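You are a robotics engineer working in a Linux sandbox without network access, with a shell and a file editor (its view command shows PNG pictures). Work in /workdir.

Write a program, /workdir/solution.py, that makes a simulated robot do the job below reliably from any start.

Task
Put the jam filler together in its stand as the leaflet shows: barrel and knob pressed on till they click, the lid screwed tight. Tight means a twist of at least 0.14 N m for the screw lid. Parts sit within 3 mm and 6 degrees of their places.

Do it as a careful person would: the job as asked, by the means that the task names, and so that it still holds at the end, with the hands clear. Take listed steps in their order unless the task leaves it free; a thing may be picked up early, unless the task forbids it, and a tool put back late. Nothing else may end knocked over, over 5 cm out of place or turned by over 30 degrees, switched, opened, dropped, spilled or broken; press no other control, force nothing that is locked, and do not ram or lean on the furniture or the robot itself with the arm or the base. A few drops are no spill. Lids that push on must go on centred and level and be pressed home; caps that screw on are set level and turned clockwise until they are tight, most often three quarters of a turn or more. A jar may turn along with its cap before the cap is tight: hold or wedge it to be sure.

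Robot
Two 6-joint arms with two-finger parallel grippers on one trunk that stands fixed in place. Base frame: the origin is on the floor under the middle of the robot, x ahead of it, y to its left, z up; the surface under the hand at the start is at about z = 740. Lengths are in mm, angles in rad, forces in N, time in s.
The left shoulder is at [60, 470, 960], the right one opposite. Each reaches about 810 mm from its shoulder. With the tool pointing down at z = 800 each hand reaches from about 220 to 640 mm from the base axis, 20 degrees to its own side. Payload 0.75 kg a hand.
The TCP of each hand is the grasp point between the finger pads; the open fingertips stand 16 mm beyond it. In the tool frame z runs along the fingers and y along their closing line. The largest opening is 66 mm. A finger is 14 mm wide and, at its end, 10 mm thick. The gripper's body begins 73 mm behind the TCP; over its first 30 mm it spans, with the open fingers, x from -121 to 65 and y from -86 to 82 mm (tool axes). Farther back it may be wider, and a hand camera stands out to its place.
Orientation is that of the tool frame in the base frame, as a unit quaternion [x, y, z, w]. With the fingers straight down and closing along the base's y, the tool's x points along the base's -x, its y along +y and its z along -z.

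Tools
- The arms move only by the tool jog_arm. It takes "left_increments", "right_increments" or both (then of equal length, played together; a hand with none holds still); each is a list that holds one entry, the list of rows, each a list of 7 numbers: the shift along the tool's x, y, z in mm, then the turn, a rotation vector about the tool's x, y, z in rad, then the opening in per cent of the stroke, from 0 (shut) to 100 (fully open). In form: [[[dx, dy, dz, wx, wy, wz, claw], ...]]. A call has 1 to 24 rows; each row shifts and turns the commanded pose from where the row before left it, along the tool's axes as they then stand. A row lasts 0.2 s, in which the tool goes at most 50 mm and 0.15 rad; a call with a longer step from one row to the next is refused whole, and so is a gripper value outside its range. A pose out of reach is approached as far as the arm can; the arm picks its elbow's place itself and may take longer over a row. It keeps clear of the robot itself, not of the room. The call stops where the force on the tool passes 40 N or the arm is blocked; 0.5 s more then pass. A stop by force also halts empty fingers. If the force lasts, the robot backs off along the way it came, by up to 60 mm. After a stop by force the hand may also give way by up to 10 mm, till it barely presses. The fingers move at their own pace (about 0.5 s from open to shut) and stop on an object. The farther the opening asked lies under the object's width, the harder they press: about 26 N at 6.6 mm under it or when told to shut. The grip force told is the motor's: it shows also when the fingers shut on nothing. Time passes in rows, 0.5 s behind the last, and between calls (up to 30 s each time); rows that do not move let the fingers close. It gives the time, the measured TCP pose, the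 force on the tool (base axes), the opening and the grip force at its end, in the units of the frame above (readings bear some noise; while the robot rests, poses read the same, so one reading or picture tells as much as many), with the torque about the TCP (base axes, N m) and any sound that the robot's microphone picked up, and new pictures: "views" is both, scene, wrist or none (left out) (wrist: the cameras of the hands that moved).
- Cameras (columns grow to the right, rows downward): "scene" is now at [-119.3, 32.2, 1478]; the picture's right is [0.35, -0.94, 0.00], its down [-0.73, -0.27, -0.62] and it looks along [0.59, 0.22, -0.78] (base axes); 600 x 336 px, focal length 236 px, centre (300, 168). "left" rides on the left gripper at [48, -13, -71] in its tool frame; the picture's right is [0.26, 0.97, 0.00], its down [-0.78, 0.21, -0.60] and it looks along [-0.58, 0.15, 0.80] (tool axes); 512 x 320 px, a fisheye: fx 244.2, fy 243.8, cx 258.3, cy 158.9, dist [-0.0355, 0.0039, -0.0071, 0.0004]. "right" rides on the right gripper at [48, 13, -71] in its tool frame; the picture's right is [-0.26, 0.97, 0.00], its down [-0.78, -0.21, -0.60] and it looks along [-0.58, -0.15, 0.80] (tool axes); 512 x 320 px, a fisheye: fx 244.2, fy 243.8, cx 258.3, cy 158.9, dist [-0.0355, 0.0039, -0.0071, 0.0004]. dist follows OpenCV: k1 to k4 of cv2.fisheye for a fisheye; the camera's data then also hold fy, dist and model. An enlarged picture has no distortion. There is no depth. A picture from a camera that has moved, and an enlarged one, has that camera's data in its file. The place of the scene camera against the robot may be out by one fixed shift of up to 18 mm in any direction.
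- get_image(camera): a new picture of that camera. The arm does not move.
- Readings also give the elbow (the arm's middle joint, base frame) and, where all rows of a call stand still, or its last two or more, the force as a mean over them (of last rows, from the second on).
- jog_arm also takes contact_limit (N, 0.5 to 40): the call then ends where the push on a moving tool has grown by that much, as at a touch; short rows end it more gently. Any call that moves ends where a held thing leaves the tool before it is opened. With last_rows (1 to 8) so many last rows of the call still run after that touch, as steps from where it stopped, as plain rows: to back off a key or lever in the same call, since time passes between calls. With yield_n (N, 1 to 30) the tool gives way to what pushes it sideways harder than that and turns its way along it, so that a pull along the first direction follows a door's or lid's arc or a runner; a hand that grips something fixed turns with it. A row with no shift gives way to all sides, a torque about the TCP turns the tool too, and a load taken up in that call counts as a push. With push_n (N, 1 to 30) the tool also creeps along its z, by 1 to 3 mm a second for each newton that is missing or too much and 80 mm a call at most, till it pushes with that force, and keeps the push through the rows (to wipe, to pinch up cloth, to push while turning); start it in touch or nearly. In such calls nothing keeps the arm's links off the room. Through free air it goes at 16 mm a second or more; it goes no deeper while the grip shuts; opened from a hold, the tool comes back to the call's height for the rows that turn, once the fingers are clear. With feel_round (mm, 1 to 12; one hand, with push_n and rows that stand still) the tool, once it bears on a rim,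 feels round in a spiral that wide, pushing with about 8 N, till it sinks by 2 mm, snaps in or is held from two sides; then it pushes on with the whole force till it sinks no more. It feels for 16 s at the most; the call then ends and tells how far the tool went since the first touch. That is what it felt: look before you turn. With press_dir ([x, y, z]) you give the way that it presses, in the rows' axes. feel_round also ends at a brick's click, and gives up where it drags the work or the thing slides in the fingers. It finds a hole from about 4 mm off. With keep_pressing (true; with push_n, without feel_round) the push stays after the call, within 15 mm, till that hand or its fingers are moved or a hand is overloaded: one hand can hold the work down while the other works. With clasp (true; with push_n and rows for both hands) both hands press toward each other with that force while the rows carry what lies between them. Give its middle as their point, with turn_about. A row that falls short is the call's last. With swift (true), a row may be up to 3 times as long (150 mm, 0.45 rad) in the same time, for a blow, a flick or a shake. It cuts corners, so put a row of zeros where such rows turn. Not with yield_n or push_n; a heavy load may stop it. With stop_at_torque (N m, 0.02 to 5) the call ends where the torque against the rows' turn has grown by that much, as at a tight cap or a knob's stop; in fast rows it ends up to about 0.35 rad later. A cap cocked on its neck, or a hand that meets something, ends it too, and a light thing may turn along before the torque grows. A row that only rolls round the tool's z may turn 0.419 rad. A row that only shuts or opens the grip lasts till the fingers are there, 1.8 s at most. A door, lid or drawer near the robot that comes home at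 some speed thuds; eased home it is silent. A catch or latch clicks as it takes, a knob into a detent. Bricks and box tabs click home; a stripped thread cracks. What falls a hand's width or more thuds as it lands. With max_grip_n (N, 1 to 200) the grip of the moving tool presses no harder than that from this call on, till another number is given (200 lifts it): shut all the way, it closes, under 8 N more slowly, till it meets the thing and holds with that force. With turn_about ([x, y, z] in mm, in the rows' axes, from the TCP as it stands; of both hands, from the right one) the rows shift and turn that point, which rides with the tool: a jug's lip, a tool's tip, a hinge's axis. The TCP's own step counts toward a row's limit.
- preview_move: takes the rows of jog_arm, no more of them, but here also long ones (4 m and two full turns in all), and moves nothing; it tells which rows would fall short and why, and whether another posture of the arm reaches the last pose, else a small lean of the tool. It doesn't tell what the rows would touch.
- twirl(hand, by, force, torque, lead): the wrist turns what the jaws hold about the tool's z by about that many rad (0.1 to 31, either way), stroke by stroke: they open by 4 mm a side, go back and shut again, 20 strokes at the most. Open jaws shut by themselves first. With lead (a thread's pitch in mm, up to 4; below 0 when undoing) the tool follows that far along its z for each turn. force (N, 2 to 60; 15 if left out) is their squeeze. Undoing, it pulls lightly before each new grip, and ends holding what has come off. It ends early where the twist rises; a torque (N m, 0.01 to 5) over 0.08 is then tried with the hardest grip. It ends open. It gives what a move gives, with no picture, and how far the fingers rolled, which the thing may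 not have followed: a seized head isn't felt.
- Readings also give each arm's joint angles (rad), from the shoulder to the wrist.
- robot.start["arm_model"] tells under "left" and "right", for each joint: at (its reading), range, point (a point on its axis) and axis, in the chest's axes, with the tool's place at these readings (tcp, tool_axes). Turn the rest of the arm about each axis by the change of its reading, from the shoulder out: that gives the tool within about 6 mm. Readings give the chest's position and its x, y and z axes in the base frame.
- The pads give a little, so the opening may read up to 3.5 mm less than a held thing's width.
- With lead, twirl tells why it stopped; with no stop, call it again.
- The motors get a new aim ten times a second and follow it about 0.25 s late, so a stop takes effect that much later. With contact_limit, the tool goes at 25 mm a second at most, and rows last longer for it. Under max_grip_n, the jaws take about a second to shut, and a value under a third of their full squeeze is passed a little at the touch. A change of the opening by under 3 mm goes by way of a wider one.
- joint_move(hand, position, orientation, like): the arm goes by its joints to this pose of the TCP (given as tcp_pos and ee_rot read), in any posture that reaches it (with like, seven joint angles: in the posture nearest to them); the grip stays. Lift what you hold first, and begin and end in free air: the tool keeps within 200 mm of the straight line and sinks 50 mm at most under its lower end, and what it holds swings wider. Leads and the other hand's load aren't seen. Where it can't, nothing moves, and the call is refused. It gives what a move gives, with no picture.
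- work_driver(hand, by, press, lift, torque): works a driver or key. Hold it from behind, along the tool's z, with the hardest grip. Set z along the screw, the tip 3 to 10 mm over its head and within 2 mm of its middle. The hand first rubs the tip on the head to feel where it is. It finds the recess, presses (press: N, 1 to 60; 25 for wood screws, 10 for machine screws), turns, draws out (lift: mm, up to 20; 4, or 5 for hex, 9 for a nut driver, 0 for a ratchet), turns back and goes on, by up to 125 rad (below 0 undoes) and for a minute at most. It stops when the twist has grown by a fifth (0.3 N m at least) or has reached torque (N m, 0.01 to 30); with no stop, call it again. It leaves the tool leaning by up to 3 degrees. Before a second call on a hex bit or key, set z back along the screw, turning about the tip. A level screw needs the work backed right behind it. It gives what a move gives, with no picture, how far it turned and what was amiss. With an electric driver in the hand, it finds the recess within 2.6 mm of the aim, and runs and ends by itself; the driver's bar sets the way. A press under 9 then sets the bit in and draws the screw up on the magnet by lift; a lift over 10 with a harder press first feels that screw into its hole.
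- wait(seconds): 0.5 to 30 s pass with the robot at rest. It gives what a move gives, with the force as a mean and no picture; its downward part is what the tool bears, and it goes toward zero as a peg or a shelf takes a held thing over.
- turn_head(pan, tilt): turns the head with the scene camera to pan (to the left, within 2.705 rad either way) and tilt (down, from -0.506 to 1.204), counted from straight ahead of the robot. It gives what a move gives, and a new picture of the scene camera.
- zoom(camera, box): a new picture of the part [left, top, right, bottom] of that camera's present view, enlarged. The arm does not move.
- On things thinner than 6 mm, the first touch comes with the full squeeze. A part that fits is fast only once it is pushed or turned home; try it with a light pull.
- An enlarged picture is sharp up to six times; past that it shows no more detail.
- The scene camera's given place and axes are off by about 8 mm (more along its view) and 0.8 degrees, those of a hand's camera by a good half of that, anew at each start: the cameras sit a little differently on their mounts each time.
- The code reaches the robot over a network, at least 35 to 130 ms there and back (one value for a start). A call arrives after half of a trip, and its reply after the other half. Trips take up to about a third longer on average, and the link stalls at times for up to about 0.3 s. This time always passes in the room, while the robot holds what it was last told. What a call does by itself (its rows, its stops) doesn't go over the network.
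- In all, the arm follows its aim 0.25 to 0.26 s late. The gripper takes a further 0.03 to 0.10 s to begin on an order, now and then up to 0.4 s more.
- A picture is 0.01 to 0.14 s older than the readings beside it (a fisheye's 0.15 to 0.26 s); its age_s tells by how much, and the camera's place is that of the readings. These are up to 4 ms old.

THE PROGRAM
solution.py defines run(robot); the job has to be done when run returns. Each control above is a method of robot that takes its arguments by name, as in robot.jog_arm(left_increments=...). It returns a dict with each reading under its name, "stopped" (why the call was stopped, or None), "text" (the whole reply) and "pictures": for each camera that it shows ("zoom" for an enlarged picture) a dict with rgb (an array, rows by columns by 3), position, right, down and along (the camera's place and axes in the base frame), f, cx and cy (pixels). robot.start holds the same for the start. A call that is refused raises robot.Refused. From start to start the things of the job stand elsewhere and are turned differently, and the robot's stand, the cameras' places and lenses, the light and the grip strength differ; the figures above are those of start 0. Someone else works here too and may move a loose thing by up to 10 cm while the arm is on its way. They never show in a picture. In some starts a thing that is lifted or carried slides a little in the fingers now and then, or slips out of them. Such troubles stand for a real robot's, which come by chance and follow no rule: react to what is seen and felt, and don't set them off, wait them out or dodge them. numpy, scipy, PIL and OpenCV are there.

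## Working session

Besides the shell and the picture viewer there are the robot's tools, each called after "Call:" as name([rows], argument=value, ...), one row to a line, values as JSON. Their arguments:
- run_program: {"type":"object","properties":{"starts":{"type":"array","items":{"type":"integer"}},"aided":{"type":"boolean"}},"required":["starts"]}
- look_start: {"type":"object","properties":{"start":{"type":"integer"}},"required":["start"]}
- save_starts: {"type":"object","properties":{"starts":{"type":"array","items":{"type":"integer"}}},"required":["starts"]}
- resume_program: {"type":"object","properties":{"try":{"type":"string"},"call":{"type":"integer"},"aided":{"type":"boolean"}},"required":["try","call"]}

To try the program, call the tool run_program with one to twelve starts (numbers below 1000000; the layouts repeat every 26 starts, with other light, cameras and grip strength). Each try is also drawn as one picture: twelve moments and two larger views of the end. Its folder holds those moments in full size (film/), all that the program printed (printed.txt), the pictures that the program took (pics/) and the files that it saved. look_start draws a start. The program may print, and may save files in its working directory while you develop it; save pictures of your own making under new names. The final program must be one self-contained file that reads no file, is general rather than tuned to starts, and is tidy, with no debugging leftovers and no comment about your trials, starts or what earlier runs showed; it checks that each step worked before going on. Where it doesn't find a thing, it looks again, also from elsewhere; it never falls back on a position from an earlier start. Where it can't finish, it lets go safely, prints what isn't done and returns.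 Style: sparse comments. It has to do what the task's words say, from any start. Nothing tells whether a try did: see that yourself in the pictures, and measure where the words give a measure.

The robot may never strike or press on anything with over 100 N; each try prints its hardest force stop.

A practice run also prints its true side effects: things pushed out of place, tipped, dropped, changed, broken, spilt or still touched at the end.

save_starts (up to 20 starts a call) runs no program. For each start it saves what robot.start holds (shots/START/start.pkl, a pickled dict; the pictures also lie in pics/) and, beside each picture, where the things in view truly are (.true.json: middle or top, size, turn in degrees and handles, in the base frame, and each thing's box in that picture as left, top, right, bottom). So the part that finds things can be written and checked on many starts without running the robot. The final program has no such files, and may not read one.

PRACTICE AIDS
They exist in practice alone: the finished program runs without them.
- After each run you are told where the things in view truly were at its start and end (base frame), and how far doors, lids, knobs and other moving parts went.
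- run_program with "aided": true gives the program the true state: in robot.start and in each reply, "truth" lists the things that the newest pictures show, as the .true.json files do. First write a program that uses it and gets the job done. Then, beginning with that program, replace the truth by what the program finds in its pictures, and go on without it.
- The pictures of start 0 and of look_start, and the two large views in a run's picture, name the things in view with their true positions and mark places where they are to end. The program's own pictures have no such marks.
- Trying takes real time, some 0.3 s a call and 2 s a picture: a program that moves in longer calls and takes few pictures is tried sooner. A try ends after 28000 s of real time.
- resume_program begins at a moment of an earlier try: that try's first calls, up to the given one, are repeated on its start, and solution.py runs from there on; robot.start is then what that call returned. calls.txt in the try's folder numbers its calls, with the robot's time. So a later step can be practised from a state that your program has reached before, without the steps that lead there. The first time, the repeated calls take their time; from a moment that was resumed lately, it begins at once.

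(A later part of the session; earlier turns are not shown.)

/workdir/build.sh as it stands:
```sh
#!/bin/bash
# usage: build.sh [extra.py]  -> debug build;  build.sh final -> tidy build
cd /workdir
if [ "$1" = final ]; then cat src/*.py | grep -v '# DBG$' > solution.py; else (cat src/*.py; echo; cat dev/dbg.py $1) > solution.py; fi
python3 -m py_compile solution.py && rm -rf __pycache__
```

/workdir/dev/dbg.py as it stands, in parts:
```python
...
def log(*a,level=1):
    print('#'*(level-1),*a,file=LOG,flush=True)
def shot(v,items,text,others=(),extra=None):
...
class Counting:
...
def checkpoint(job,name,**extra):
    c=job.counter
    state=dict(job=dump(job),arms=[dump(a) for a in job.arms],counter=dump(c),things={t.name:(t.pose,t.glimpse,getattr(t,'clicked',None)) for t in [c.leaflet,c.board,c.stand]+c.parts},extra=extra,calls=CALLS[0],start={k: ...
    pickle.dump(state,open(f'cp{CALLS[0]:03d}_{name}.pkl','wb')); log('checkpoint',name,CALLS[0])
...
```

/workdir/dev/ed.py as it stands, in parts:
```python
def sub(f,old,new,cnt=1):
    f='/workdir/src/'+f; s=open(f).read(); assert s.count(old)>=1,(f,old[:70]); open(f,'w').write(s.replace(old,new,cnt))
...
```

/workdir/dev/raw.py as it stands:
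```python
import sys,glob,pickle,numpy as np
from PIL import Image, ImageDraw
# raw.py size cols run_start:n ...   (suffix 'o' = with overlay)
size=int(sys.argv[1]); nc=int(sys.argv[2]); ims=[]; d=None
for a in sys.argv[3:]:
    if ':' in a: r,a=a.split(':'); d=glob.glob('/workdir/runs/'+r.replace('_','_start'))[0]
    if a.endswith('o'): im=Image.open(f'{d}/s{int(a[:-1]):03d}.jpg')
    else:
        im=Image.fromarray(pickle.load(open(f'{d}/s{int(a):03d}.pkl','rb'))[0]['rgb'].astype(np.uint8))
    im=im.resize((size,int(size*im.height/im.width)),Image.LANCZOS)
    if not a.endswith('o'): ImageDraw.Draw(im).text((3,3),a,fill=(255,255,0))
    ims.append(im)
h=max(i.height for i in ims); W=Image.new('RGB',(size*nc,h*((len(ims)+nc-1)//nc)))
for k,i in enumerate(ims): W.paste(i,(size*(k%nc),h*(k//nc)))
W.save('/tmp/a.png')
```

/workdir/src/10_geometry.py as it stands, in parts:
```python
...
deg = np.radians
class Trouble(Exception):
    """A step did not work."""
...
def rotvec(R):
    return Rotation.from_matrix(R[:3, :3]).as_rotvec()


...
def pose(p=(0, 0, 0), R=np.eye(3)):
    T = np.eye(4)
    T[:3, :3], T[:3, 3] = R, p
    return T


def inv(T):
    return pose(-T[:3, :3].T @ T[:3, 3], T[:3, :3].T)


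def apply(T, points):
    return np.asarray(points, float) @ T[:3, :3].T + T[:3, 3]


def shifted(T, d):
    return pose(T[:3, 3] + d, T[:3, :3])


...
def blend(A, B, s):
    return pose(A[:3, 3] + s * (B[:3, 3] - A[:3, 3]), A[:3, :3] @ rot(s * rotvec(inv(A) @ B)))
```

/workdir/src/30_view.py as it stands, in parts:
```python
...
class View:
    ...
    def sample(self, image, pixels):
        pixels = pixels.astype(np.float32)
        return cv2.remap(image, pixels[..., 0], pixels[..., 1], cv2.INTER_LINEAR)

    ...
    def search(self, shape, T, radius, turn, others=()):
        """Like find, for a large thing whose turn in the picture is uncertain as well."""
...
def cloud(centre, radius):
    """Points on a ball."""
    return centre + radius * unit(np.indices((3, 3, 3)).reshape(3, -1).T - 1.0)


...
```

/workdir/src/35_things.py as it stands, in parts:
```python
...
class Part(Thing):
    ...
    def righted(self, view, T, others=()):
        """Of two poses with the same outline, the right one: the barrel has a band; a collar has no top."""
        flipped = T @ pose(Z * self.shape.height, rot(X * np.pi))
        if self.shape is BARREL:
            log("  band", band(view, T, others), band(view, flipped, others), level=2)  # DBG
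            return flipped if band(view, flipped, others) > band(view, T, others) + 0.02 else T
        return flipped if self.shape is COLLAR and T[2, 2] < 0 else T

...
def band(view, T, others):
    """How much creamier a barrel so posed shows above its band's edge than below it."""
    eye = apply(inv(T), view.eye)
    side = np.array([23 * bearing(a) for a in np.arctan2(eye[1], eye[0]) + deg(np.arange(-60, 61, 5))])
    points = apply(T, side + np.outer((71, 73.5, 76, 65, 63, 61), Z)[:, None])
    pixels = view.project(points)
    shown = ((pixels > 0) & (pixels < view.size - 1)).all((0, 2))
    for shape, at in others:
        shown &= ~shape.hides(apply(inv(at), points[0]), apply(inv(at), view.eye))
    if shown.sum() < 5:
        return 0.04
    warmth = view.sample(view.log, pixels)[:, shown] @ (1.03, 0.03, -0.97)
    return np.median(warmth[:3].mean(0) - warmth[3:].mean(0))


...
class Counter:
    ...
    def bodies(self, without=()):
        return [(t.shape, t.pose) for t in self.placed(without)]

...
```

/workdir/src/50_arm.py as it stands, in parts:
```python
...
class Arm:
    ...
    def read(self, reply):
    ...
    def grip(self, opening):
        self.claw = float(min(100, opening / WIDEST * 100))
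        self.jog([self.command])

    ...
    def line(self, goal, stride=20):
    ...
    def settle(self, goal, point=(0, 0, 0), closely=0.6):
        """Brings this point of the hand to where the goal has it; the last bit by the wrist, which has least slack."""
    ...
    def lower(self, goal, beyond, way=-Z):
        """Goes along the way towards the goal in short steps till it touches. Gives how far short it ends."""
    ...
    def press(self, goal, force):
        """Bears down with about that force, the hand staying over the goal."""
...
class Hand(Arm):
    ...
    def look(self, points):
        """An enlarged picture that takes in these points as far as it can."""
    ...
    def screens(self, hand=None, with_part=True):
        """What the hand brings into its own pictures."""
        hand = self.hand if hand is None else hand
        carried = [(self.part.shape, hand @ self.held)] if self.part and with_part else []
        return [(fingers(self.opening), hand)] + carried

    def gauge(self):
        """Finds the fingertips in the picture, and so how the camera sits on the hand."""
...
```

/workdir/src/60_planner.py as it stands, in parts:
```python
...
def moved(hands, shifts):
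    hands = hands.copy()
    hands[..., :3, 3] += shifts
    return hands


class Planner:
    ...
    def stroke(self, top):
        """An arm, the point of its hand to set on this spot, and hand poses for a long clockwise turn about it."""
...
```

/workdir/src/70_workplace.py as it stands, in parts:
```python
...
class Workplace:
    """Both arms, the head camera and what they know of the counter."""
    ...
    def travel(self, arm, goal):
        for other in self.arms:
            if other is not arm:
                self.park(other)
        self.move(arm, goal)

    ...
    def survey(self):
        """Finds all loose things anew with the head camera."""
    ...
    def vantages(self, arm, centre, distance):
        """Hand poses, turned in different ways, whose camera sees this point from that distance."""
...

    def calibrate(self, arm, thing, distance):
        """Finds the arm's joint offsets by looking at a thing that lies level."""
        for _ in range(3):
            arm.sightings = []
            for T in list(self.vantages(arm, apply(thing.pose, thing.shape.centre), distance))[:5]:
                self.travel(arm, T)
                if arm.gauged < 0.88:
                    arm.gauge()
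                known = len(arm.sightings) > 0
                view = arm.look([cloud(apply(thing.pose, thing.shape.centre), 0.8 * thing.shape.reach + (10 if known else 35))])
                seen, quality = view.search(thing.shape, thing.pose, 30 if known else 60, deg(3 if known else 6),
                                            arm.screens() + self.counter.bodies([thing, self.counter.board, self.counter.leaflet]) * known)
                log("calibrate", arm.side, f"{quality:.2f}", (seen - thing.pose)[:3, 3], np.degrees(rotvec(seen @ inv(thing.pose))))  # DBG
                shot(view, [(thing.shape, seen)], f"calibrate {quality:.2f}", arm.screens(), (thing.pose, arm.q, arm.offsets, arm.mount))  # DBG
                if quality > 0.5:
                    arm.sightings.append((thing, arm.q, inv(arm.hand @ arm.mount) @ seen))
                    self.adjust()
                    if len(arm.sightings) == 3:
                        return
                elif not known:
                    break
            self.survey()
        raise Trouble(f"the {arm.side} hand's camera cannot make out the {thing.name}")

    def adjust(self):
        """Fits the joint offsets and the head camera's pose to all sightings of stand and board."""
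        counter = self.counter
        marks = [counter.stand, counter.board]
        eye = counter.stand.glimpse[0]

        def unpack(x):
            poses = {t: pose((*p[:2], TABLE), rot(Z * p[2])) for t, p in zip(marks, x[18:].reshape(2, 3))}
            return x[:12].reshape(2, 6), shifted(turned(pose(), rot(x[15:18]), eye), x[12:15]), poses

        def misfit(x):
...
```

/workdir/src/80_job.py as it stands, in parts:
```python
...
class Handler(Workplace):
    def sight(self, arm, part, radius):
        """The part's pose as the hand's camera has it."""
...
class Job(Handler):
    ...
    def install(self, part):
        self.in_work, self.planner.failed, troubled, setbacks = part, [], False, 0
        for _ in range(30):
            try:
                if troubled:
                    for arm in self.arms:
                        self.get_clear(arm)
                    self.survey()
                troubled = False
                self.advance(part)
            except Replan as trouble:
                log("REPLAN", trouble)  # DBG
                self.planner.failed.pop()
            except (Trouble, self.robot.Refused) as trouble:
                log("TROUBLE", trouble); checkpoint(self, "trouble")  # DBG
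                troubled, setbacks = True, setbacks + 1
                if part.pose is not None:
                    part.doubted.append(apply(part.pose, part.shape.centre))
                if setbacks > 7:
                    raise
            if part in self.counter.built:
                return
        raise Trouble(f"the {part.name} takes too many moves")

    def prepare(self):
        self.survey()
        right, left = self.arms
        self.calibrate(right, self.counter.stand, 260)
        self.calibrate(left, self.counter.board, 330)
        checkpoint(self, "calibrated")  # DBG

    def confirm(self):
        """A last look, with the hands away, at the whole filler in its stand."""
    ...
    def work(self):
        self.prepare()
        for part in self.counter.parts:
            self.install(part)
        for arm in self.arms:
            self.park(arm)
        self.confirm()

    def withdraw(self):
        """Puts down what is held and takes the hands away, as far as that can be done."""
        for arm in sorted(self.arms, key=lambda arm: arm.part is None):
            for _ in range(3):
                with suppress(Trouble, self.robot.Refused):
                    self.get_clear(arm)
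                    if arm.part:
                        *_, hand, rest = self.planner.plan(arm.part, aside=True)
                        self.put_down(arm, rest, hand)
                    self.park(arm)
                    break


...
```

```bash
cd /workdir; cat dev/ed.py; cat > /tmp/e.py <<'E'
exec(open('/workdir/dev/ed.py').read())
sub('src/35_things.py','''            return flipped if band(view, flipped, others) > band(view, T, others) + 0.02 else T
''','''            as_before = 0 if self.pose is None else T[:3, 2] @ self.pose[:3, 2]
            return flipped if band(view, flipped, others) > band(view, T, others) + 0.025 * as_before else T
''')
sub('src/35_things.py','''    """How much creamier a barrel so posed shows above its band's edge than below it."""''','''    """How plainly a barrel so posed shows the edge of its cream band."""''')
sub('src/35_things.py','(71, 73.5, 76, 65, 63, 61)','(71.5, 70.5, 69.5, 66.5, 65.5, 64.5)')
sub('src/35_things.py','''        return 0.04
    warmth = view.sample(view.log, pixels)[:, shown] @ (1.03, 0.03, -0.97)
    return np.median(warmth[:3].mean(0) - warmth[3:].mean(0))
''','''        return 0.06
    colours = view.sample(view.log, pixels)[:, shown]
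    step = np.median(colours[:3].mean(0) - colours[3:].mean(0), 0)
    return step @ (1.03, 0.03, -0.97) + 0.4 * abs(step.mean())
''')
s=open('src/70_workplace.py').read()
a=s.index('    def calibrate('); b=s.index('    def adjust(')
s=s[:a]+'''    def calibrate(self):
        """Finds the joint offsets of both arms. Starts over if the sightings disagree, as when a mark was moved."""
        right, left = self.arms
        for tolerated in (15, 30, np.inf):
            right.sightings, left.sightings = [], []
            self.survey()
            if (self.circle(right, self.counter.stand, 260) and self.circle(left, self.counter.board, 330)
                    and self.adjust() < tolerated):
                return
        raise Trouble("the hands' cameras cannot make out the stand and the board")

    def circle(self, arm, thing, distance):
        """Sights a thing that lies level from three sides, if it can."""
        for T in list(self.vantages(arm, apply(thing.pose, thing.shape.centre), distance))[:5]:
            self.travel(arm, T)
            if arm.gauged < 0.88:
                arm.gauge()
            known = len(arm.sightings) > 0
            others = arm.screens() + self.counter.bodies([thing, self.counter.board, self.counter.leaflet]) * known
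            view = arm.look([cloud(apply(thing.pose, thing.shape.centre), 0.8 * thing.shape.reach + (10 if known else 35))])
            seen, quality = view.search(thing.shape, thing.pose, 30 if known else 60, deg(3 if known else 6), others)
            log("calibrate", arm.side, f"{quality:.2f}", (seen - thing.pose)[:3, 3], np.degrees(rotvec(seen @ inv(thing.pose))))  # DBG
            shot(view, [(thing.shape, seen)], f"calibrate {quality:.2f}", arm.screens(), (thing.pose, arm.q, arm.offsets, arm.mount))  # DBG
            if quality > 0.5:
                arm.sightings.append((thing, arm.q, inv(arm.hand @ arm.mount) @ seen))
                self.adjust()
            if len(arm.sightings) in (0, 3):
                break
        return len(arm.sightings) == 3

'''+s[b:]
s=s.replace('''to all sightings of stand and board."""''','''to all sightings of stand and board. Gives the misfit."""''')
s=s.rstrip('\n')+'\n        return result.cost\n'
open('src/70_workplace.py','w').write(s)
sub('src/80_job.py','''    def prepare(self):
        self.survey()
        right, left = self.arms
        self.calibrate(right, self.counter.stand, 260)
        self.calibrate(left, self.counter.board, 330)
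        checkpoint(self, "calibrated")  # DBG

''','')
sub('src/80_job.py','''        self.prepare()
''','''        self.calibrate()
        checkpoint(self, "calibrated")  # DBG
''')
sub('src/80_job.py','''            except Replan as trouble:
                log("REPLAN", trouble)  # DBG
                self.planner.failed.pop()
''','''            except Replan:
                log("REPLAN")  # DBG
                continue
''')
E
python3 /tmp/e.py; ./build.sh; grep -n "righted" src/*
```

```text
def sub(f,old,new,cnt=1):
    f='/workdir/src/'+f; s=open(f).read(); assert s.count(old)>=1,(f,old[:70]); open(f,'w').write(s.replace(old,new,cnt))
def between(f,a,b,new):
    f='/workdir/src/'+f; s=open(f).read(); i=s.index(a); j=s.index(b,i) if b else len(s); open(f,'w').write(s[:i]+new+s[j:])
src/35_things.py:46:    def righted(self, view, T, others=()):
src/70_workplace.py:91:        T = self.counter.grounded(part, part.righted(overview.view, T), overview.view.eye) if quality > 0.5 else None
src/80_job.py:25:        T = part.righted(view, T, others)
src/80_job.py:195:        part.pose = seen if part.clicked else part.righted(view, seen, others)Traceback (most recent call last):
  File "/tmp/e.py", line 2, in <module>
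    sub('src/35_things.py','''            return flipped if band(view, flipped, others) > band(view, T, others) + 0.02 else T
    ~~~^^^^^^^^^^^^^^^^^^^^^^^^^^^^^^^^^^^^^^^^^^^^^^^^^^^^^^^^^^^^^^^^^^^^^^^^^^^^^^^^^^^^^^^^^^^^^^^^^^^^^^^^^^^^^^^^^^^^^^
    ''','''            as_before = 0 if self.pose is None else T[:3, 2] @ self.pose[:3, 2]
    ^^^^^^^^^^^^^^^^^^^^^^^^^^^^^^^^^^^^^^^^^^^^^^^^^^^^^^^^^^^^^^^^^^^^^^^^^^^^^^^^^^^^^^
                return flipped if band(view, flipped, others) > band(view, T, others) + 0.025 * as_before else T
                ^^^^^^^^^^^^^^^^^^^^^^^^^^^^^^^^^^^^^^^^^^^^^^^^^^^^^^^^^^^^^^^^^^^^^^^^^^^^^^^^^^^^^^^^^^^^^^^^
    ''')
    ^^^^
  File "<string>", line 2, in sub
FileNotFoundError: [Errno 2] No such file or directory: '/workdir/src/src/35_things.py'
```

```bash
cd /workdir; sed -i "s#sub('src/#sub('#" /tmp/e.py; python3 - <<'E'
s=open('/tmp/e.py').read()
s=s.replace('''            self.survey()
            if (self.circle(right, self.counter.stand, 260) and self.circle(left, self.counter.board, 330)
                    and self.adjust() < tolerated):
                return
''','''            with suppress(Trouble, self.robot.Refused):
                self.survey()
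                if (self.circle(right, self.counter.stand, 260) and self.circle(left, self.counter.board, 330)
                        and self.adjust() < tolerated):
                    return
''')
open('/tmp/e.py','w').write(s)
E
python3 /tmp/e.py; ./build.sh; diff bak/src_038 src | grep -c '^[<>]'; sed -n '/def install/,/def confirm/p' src/80_job.py
```

```text
86
    def install(self, part):
        self.in_work, self.planner.failed, troubled, setbacks = part, [], False, 0
        for _ in range(30):
            try:
                if troubled:
                    for arm in self.arms:
                        self.get_clear(arm)
                    self.survey()
                troubled = False
                self.advance(part)
            except Replan:
                log("REPLAN")  # DBG
                continue
            except (Trouble, self.robot.Refused) as trouble:
                log("TROUBLE", trouble); checkpoint(self, "trouble")  # DBG
                troubled, setbacks = True, setbacks + 1
                if part.pose is not None:
                    part.doubted.append(apply(part.pose, part.shape.centre))
                if setbacks > 7:
                    raise
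            if part in self.counter.built:
                return
        raise Trouble(f"the {part.name} takes too many moves")

    def confirm(self):
```

```bash
cd /workdir; grep -h HEARD runs/03*/log.txt | sort | uniq -c; cat > dev/x.py <<'E'
_adj=Workplace.adjust; N=[0]
def adjust(self):
    N[0]+=1; c=_adj(self)
    return 99 if N[0]==7 else c
Workplace.adjust=adjust
def undo(self,lid):
    arm, point, hands = self.planner.stroke(lid.pose[:3, 3] + Z * 17)
    arm.grip(40); at=len(hands)//2
    self.travel(arm, shifted(hands[at], Z * 8))
    lid.pose = self.sight(arm, lid, 12)
    hands = moved(hands, lid.pose[:3, 3] + Z * 17 - apply(hands[at], point))
    arm.settle(shifted(hands[at], Z * 6), point)
    arm.lower(hands[at], 8); arm.press(hands[at], 4); arm.grip(0); arm.press(hands[at], 10); arm.press(hands[at], 20)
    log('NOTE undo')
    for s in list(np.arange(0.25,6,0.25))+list(range(6,20)):
        arm.press(blend(hands[at-int(s)],hands[at-int(s)-1],s%1),20)
    arm.press(arm.hand,0); arm.grip(40); arm.line(shifted(arm.hand, Z * 8))
def run(robot):
    robot=Counting(robot); job=Job(robot); c=job.counter
    try:
        job.calibrate()
        for p in c.parts[:4]: job.install(p)
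        undo(job,c.lid); log('DONE')
    except Exception: log(traceback.format_exc())
E
./build.sh dev/x.py
```

```text
     86  HEARD snap
     20  HEARD thud
      2  HEARD thud, thud
```

Call:
run_program(starts=[144,145])

```text
start 144: the program ran to its end; ended at 856 s after 619 calls; force stops 0; side effects: none; picture: runs/039_start144/film.png
truly, at the start (base frame, mm): filler stand middle [530.0, -211.0, 782.0], turned -3.0 degrees; long nozzle middle [424.0, 126.0, 790.0], turned 143.0 degrees; piston middle [352.0, 222.0, 796.0], turned 82.0 degrees; stop collar middle [564.0, 79.0, 755.0], turned -121.0 degrees; barrel middle [428.0, 208.0, 789.0], turned 80.0 degrees; screw lid middle [466.0, 330.0, 751.0], turned -131.0 degrees; knob middle [497.0, 35.0, 760.0], turned 84.0 degrees; drying board middle [490.0, 150.0, 777.0], turned -90.0 degrees
truly, at the end (base frame, mm): filler stand middle [530.0, -211.0, 782.0], turned -3.0 degrees; long nozzle middle [529.0, -224.0, 804.0], turned 141.0 degrees; piston middle [529.0, -224.0, 901.0], turned 26.0 degrees; stop collar middle [570.0, 84.0, 755.0], turned -120.0 degrees; barrel middle [529.0, -224.0, 875.0], turned 49.0 degrees; screw lid middle [529.0, -224.0, 915.0], turned -115.0 degrees; knob middle [504.0, 39.0, 760.0], turned 85.0 degrees; filler leaflet middle [809.0, -19.0, 873.0], turned -88.0 degrees; drying board middle [497.0, 156.0, 777.0], turned -89.0 degrees

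start 145: the program ran to its end; ended at 567 s after 482 calls; force stops 0; side effects: none; picture: runs/039_start145/film.png
truly, at the start (base frame, mm): filler stand middle [382.0, 7.0, 782.0], turned 179.0 degrees; long nozzle middle [354.0, 206.0, 790.0], turned -72.0 degrees; piston middle [545.0, -75.0, 796.0], turned 46.0 degrees; stop collar middle [582.0, 339.0, 746.0], turned 101.0 degrees; barrel middle [461.0, 222.0, 789.0], turned 131.0 degrees; screw lid middle [306.0, 296.0, 751.0], turned -64.0 degrees; knob middle [374.0, 376.0, 760.0], turned 27.0 degrees; drying board middle [440.0, 250.0, 777.0], turned -90.0 degrees
truly, at the end (base frame, mm): filler stand middle [382.0, 7.0, 782.0], turned 179.0 degrees; long nozzle middle [382.0, 21.0, 804.0], turned -136.0 degrees; piston middle [382.0, 20.0, 901.0], turned 54.0 degrees; stop collar middle [582.0, 339.0, 746.0], turned 101.0 degrees; barrel middle [382.0, 21.0, 875.0], turned 101.0 degrees; screw lid middle [382.0, 21.0, 915.0], turned 119.0 degrees; knob middle [374.0, 376.0, 760.0], turned 27.0 degrees; drying board middle [440.0, 250.0, 777.0], turned -90.0 degrees; filler leaflet middle [763.0, 69.0, 873.0], turned -102.0 degrees
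```

```bash
cd /workdir; python3 dev/summ.py 039 | cut -c1-700; for s in 144 145; do grep -B4 -A38 "NOTE undo" runs/039_start$s/log.txt | grep press | awk '{print $NF}' | tr '\n' ' '; echo; grep "tight after" runs/039_start$s/log.txt; done; grep -v "^#" runs/039_start144/log.txt | grep -n "survey board\|calibrate\|adjust\|TROUBLE\|plan\|lowered" | cut -c1-180
```

```text
039_start144 F32.6 sur0.6sta cal0.68rig sig0.14fir loa0.61 ass0.57 ins0.63lid 
    | noz:R40 **TROUBLE the nozzle is not where it was** | noz:L-130> | noz:R40 **REPLAN** | noz:R40 i0.3 | bar:L10> **TROUBLE the barrel does not come down on the counter** | bar:L10> | bar:R10 snap@12 i-0.0 | pis:L10> | pis:R10 i1.1 | lid:L0> | lid:R20 i5.9 str0/27 T131/0.28 i0.7 str0/27 **NOTE undo** DONE
039_start145 F23.4 sur0.73bar cal0.63lef sig0.67lid loa0.68 ass0.6 ins0.6lid 
    | noz:L20 i0.1 | bar:L10 snap@12 i0.4 | pis:R20 i-1.3 | lid:L20 i7.0 stl0/27 T131/0.27 i0.4 stl0/27 **NOTE undo** DONE
0.02 -0.03 -0.19 -0.27 -0.26 -0.30 -0.30 -0.33 -0.30 -0.27 -0.26 -0.26 -0.29 -0.21 -0.21 -0.23 -0.21 -0.19 -0.20 -0.16 -0.14 -0.14 -0.11 -0.09 -0.10 -0.09 -0.05 -0.09 -0.07 -0.05 -0.10 -0.07 -0.05 -0.08 -0.07 -0.10 -0.10 -0.07 -0.04 -0.08 -0.04 
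 tight after 131 twist 0.28 idle 0.04
0.01 -0.02 -0.09 -0.28 -0.26 -0.29 -0.32 -0.28 -0.24 -0.23 -0.22 -0.34 -0.29 -0.33 -0.27 -0.30 -0.26 -0.24 -0.22 -0.22 -0.23 -0.25 -0.21 -0.19 -0.14 -0.15 -0.12 -0.09 -0.07 -0.09 -0.07 -0.08 -0.07 -0.06 -0.10 -0.09 -0.06 -0.07 -0.09 -0.06 -0.02 
 tight after 131 twist 0.27 idle 0.05
1: survey board 0.73 [504.4 153.8 735.2]
10: calibrate right 0.71 [7.1 0.2 5.2] [ 0.4 -2.9  0.5]
11: adjust [ 0.   0.1  0.   0.9  2.6  0.3 -0.   0.   0.   0.   0.  -0. ] [-4.  -2.7 -2.8] [-0.1  0.2 -0.1] cost 0.6
13: calibrate right 0.74 [-1.1  1.4 -0.4] [0.4 0.2 0.1]
14: adjust [-0.1  0.   0.   0.9  2.5 -0.2 -0.   0.   0.  -0.   0.  -0. ] [-4.1 -3.  -2.8] [-0.1  0.2 -0.1] cost 1.1
16: calibrate right 0.69 [-1.2 -1.1  1. ] [-0.2  0.4  0.1]
17: adjust [ 0.   0.1 -0.1  0.8  2.5 -0.1  0.  -0.  -0.   0.  -0.  -0. ] [-4.  -2.5 -2.9] [-0.   0.2 -0.1] cost 1.4
19: calibrate left 0.79 [-5.6  6.1 -2.8] [-0.8  2.   1.7]
20: adjust [ 0.1  0.2 -0.2  0.8  2.5 -0.1 -0.6 -0.  -0.   1.5 -1.1  1. ] [-5.2 -1.  -0.5] [ 0.1  0.2 -0.2] cost 2.1
22: calibrate left 0.81 [ 0.7  1.2 -0.3] [0.1 0.4 0. ]
23: adjust [ 0.1  0.2 -0.3  0.8  2.5 -0.1 -0.8  0.  -0.1  1.7 -1.1  0.8] [-4.7 -1.2 -0.7] [ 0.1  0.2 -0.2] cost 2.4
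25: calibrate left 0.76 [-0.1 -1.7 -0.1] [ 0.1  0.  -0.1]
26: adjust [ 0.   0.2 -0.3  0.8  2.5 -0.1 -0.7  0.1 -0.1  1.7 -1.2  0.9] [-4.2 -1.6 -0.9] [ 0.1  0.1 -0.2] cost 2.6
27: adjust [ 0.   0.2 -0.3  0.8  2.5 -0.1 -0.7  0.1 -0.1  1.7 -1.2  1. ] [-4.2 -1.6 -0.9] [ 0.1  0.2 -0.2] cost 2.6
28: survey board 0.73 [499.3 151.1 732.5]
37: calibrate right 0.71 [-0.5 -0.1  0.1] [ 0.  -0.1  0.7]
38: adjust [-0.   0.1  0.   0.7  2.4  0.5 -0.   0.  -0.   0.   0.   0. ] [-3.7 -2.8 -2.5] [-0.1  0.2 -0.1] cost 0.6
40: calibrate right 0.75 [-1.4  0.3 -1.1] [ 0.2  0.2 -0. ]
41: adjust [-0.1  0.  -0.   0.8  2.5 -0.1 -0.   0.  -0.  -0.   0.  -0. ] [-3.9 -3.  -2.6] [-0.1  0.2 -0.1] cost 0.9
43: calibrate right 0.68 [-0.9 -0.4  1.5] [-0.  -0.   0.2]
44: adjust [-0.1  0.1 -0.1  0.9  2.5 -0.2 -0.   0.   0.  -0.  -0.  -0. ] [-4.1 -2.8 -2.9] [-0.1  0.2 -0.1] cost 1.2
46: calibrate left 0.78 [-4.9  6.2 -3.3] [-0.8  2.   2.1]
47: adjust [ 0.1  0.2 -0.2  0.9  2.5 -0.2 -0.6 -0.1 -0.   1.5 -1.1  1.2] [-5.  -1.4 -0.8] [ 0.1  0.2 -0.2] cost 1.8
49: calibrate left 0.80 [0.4 1.7 0.2] [ 0.1  0.4 -0. ]
50: adjust [ 0.   0.2 -0.2  0.9  2.5 -0.2 -0.8  0.  -0.1  1.7 -1.2  1.1] [-4.6 -1.5 -0.8] [ 0.1  0.2 -0.2] cost 2.3
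52: calibrate left 0.76 [ 0.3 -1.3 -0.5] [ 0.2 -0.1 -0. ]
53: adjust [-0.   0.2 -0.2  0.9  2.5 -0.2 -0.8  0.1 -0.2  1.7 -1.1  1. ] [-4.2 -1.8 -1.1] [ 0.1  0.2 -0.3] cost 2.6
54: adjust [-0.   0.2 -0.2  0.9  2.5 -0.2 -0.8  0.1 -0.2  1.7 -1.1  1. ] [-4.2 -1.8 -1.1] [ 0.1  0.2 -0.3] cost 2.6
55: plan nozzle: right grip 0 lean 40 cost 1.1+3.7+0.0 None
58: TROUBLE the nozzle is not where it was
60: survey board 0.73 [499.  150.7 732.7]
69: plan nozzle: left grip 0 lean -130 cost 1.7+1.7+12.1 (array([374. ,  41.3, 775.8]), array([ 0. , -1. , -0.1]))
74:   lowered to 0.9 [ 0.8 -1.2] [-4.3  5.1  5.5]
77: plan nozzle: right grip 0 lean 40 cost 1.8+3.7+0.0 None
81: plan nozzle: right grip 0 lean 40 cost 4.0+3.7+0.0 None
92:   lowered to -0.6 [ 1.3 -0. ] [ 2.2 -1.1 10.1]
93: checkpoint nozzle_lowered 216
98: plan barrel: left grip 0 lean 10 cost 0.0+0.1+3.1 (array([374.,   0., 740.]), array([0., 0., 1.]))
103:   lowered to 14.0 [-0.1 -0.4] [-1.4  1.6  7.9]
104: TROUBLE the barrel does not come down on the counter
106: survey board 0.76 [506.  156.6 732.8]
112: plan barrel: left grip 0 lean 10 cost 0.0+0.1+3.1 (array([374.,   0., 740.]), array([0., 0., 1.]))
114:   lowered to 1.5 [-0.1  0.4] [ 1.3 -3.   8.6]
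117: plan barrel: right grip 0 lean 10 cost 0.1+0.1+0.0 None
130:   lowered to 5.7 [0.4 0.2] [-1.4  0.6  7.6]
131: checkpoint barrel_lowered 306
140: plan piston: left grip 0 lean 10 cost 0.0+0.0+4.6 (array([374.,   0., 740.]), array([0., 0., 1.]))
145:   lowered to 1.2 [ 0.6 -0.8] [-1.6  1.1  8. ]
148: plan piston: right grip 0 lean 10 cost 0.0+1.5+0.0 None
160:   lowered to -3.5 [1.2 1.2] [ 1.   0.9 13.1]
161: checkpoint piston_lowered 392
167: plan lid: left grip 0 lean 0 cost 0.0+0.1+5.3 (array([362.,  48., 740.]), array([0., 0., 1.]))
172:   lowered to 1.9 [ 0.6 -0.2] [-2.8  3.4  7.9]
175: plan lid: right grip 0 lean 20 cost 0.4+2.0+0.0 None
186:   lowered to 5.5 [ 0.9 -0.2] [-2.3 -0.3 10.5]
187: checkpoint lid_lowered 469
196:   lowered to 0.4 [ 0.7 -0.6] [-1.2 -0.7 11. ]
210:   lowered to 0.5 [0.7 0.6] [ 3.3  3.  12.9]
224:   lowered to 0.5 [0.3 0. ] [2.  1.7 9.5]
240:   lowered to 0.6 [0.4 0.2] [5.8 3.2 8.1]
```

```bash
cd /workdir; grep -n -B22 -A60 "does not come down" runs/039_start144/log.txt | grep -v "change" | cut -c1-200 | head -70; ls runs/039_start144/cp*
```

```text
185-   press 0 0.1 [-0.1 -0. ] [-3.9 -1.3  4. ] -1.76 -0.05 
186- checkpoint nozzle 221
187- assembly 0.69 [ 0.6  1.  -0.9] tilt 0.6
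188-#    [s39]
189- inspect nozzle 0.69 [ 0.5 -0.4  0.3] tilt 0.7
190-#    [s40]
191- plan barrel: left grip 0 lean 10 cost 0.0+0.1+3.1 (array([374.,   0., 740.]), array([0., 0., 1.]))
192- sight barrel 0.83 [ 0.7  1.7 -0.1] tilt 0.3 hover 0.3
193-#    [s41]
194-#   band 0.07596997916698454 0.00404410047456622
195-#   settle [-0.3  1.4 -1.9] [-0.4 -0.   0.1]
196- sight barrel 0.87 [-0.1 -0.1  0.2] tilt 0.2 hover 0.5
197-#    [s42]
198-#   band 0.09332234978675844 0.0002797317970544102
199-#   settle [-1.  -0.9  0.4] [0.3 0.1 0.1]
200-#   settle [-0.6 -1.2  1. ] [0.3 0.  0.1]
201-#   settle [ 0.5 -0.   1.3] [ 0.6 -0.3  0.2]
202- gripped 44.5 force 32.6
203- load 0.79 [-0.3  1.6 -1.3] [-0.6  0.5 -0.7]
204-#    [s43]
205-#   lower 10.5 14.0 [-0.1 -0.4] [-1.4  1.6  7.9] 
206-   lowered to 14.0 [-0.1 -0.4] [-1.4  1.6  7.9]
207: TROUBLE the barrel does not come down on the counter
208- checkpoint trouble 245
209- survey board 0.76 [506.  156.6 732.8]
210- survey stand 0.60 [ 538.8 -223.7  721. ]
219- survey knob 0.87 (array([503.3,  39.3, 760.6]), 1)
228- survey collar 0.77 (array([569.5,  83.1, 755.3]), 1)
237- survey piston 0.73 (array([357.8, 220.1, 796.9]), 1)
246- survey lid 0.80 (array([473.6, 329.2, 751.5]), 1)
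255-#    [s44]
256- plan barrel: left grip 0 lean 10 cost 0.0+0.1+3.1 (array([374.,   0., 740.]), array([0., 0., 1.]))
257- load 0.77 [ 7.5 -0.7 19.3] [0.3 3.4 0.1]
258-#    [s45]
259-#   lower 8.4 9.4 [0.1 0.6] [ 3.8 -5.7 -0.6] 
260-#   lower 6.4 5.4 [-0.4  0.2] [-3.9  6.1  0.1] 
261-#   lower 4.4 5.5 [-0.3 -1.1] [ 1.7 -2.6 -2.4] 
262-#   lower 2.4 1.5 [-0.1  0.4] [ 1.3 -3.   8.6] 
263-   lowered to 1.5 [-0.1  0.4] [ 1.3 -3.   8.6]
264-   press 0 0.0 [ 0.1 -0. ] [-0.4  1.2  4.7] -0.59 0.03 
265- checkpoint barrel 268
266- plan barrel: right grip 0 lean 10 cost 0.1+0.1+0.0 None
267- sight first 0.64
runs/039_start144/cp124_trouble.pkl
runs/039_start144/cp168_nozzle.pkl
runs/039_start144/cp216_nozzle_lowered.pkl
runs/039_start144/cp221_nozzle.pkl
runs/039_start144/cp245_trouble.pkl
runs/039_start144/cp268_barrel.pkl
runs/039_start144/cp306_barrel_lowered.pkl
runs/039_start144/cp314_barrel.pkl
runs/039_start144/cp343_piston.pkl
runs/039_start144/cp392_piston_lowered.pkl
runs/039_start144/cp397_piston.pkl
runs/039_start144/cp429_lid.pkl
runs/039_start144/cp469_lid_lowered.pkl
runs/039_start144/cp474_lid.pkl
```

```bash
cd /workdir; python3 dev/raw.py 600 3 039_144:42o 43o 45o
```

```text
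(no output)
```

View /tmp/a.png

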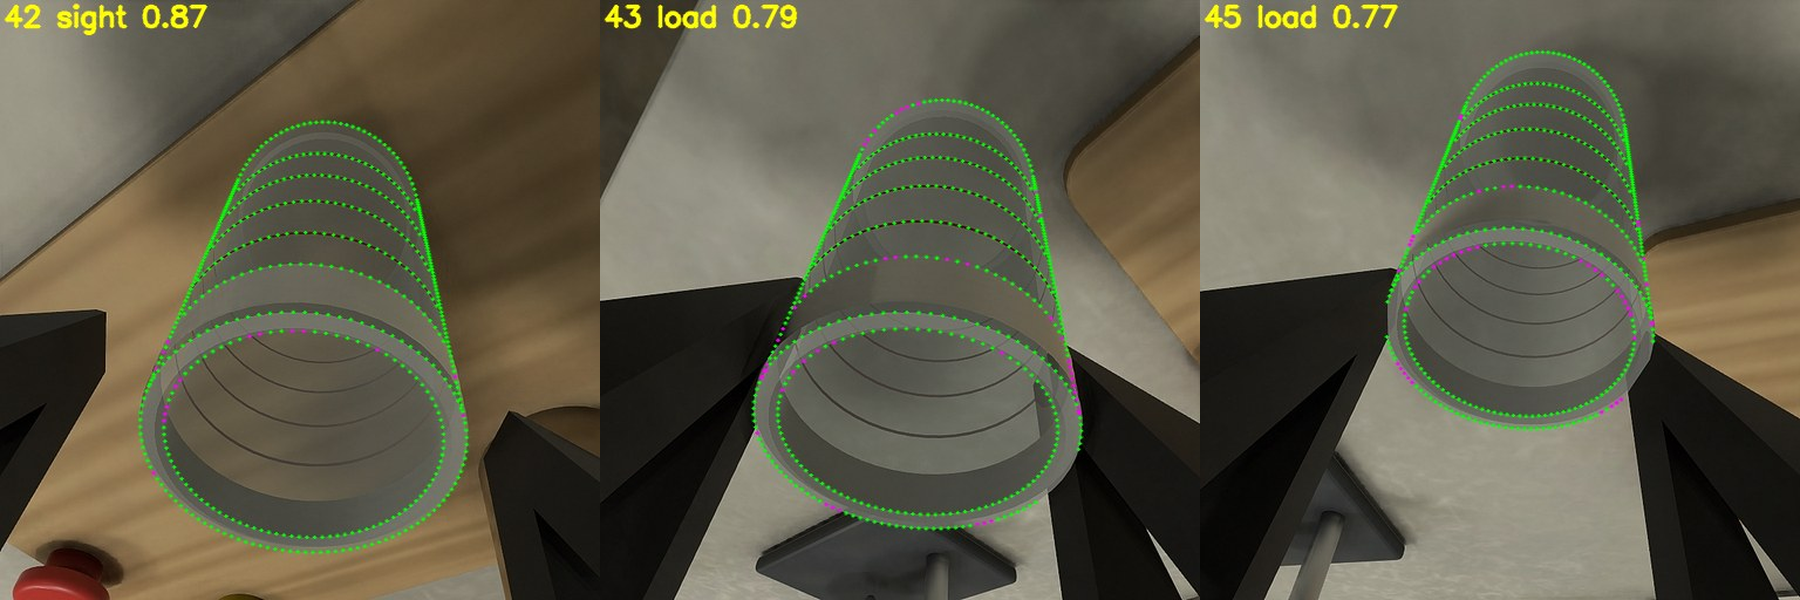

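```bash
cd /workdir; ./build.sh; cp -r src bak/src_040
```

```text
(no output)
```

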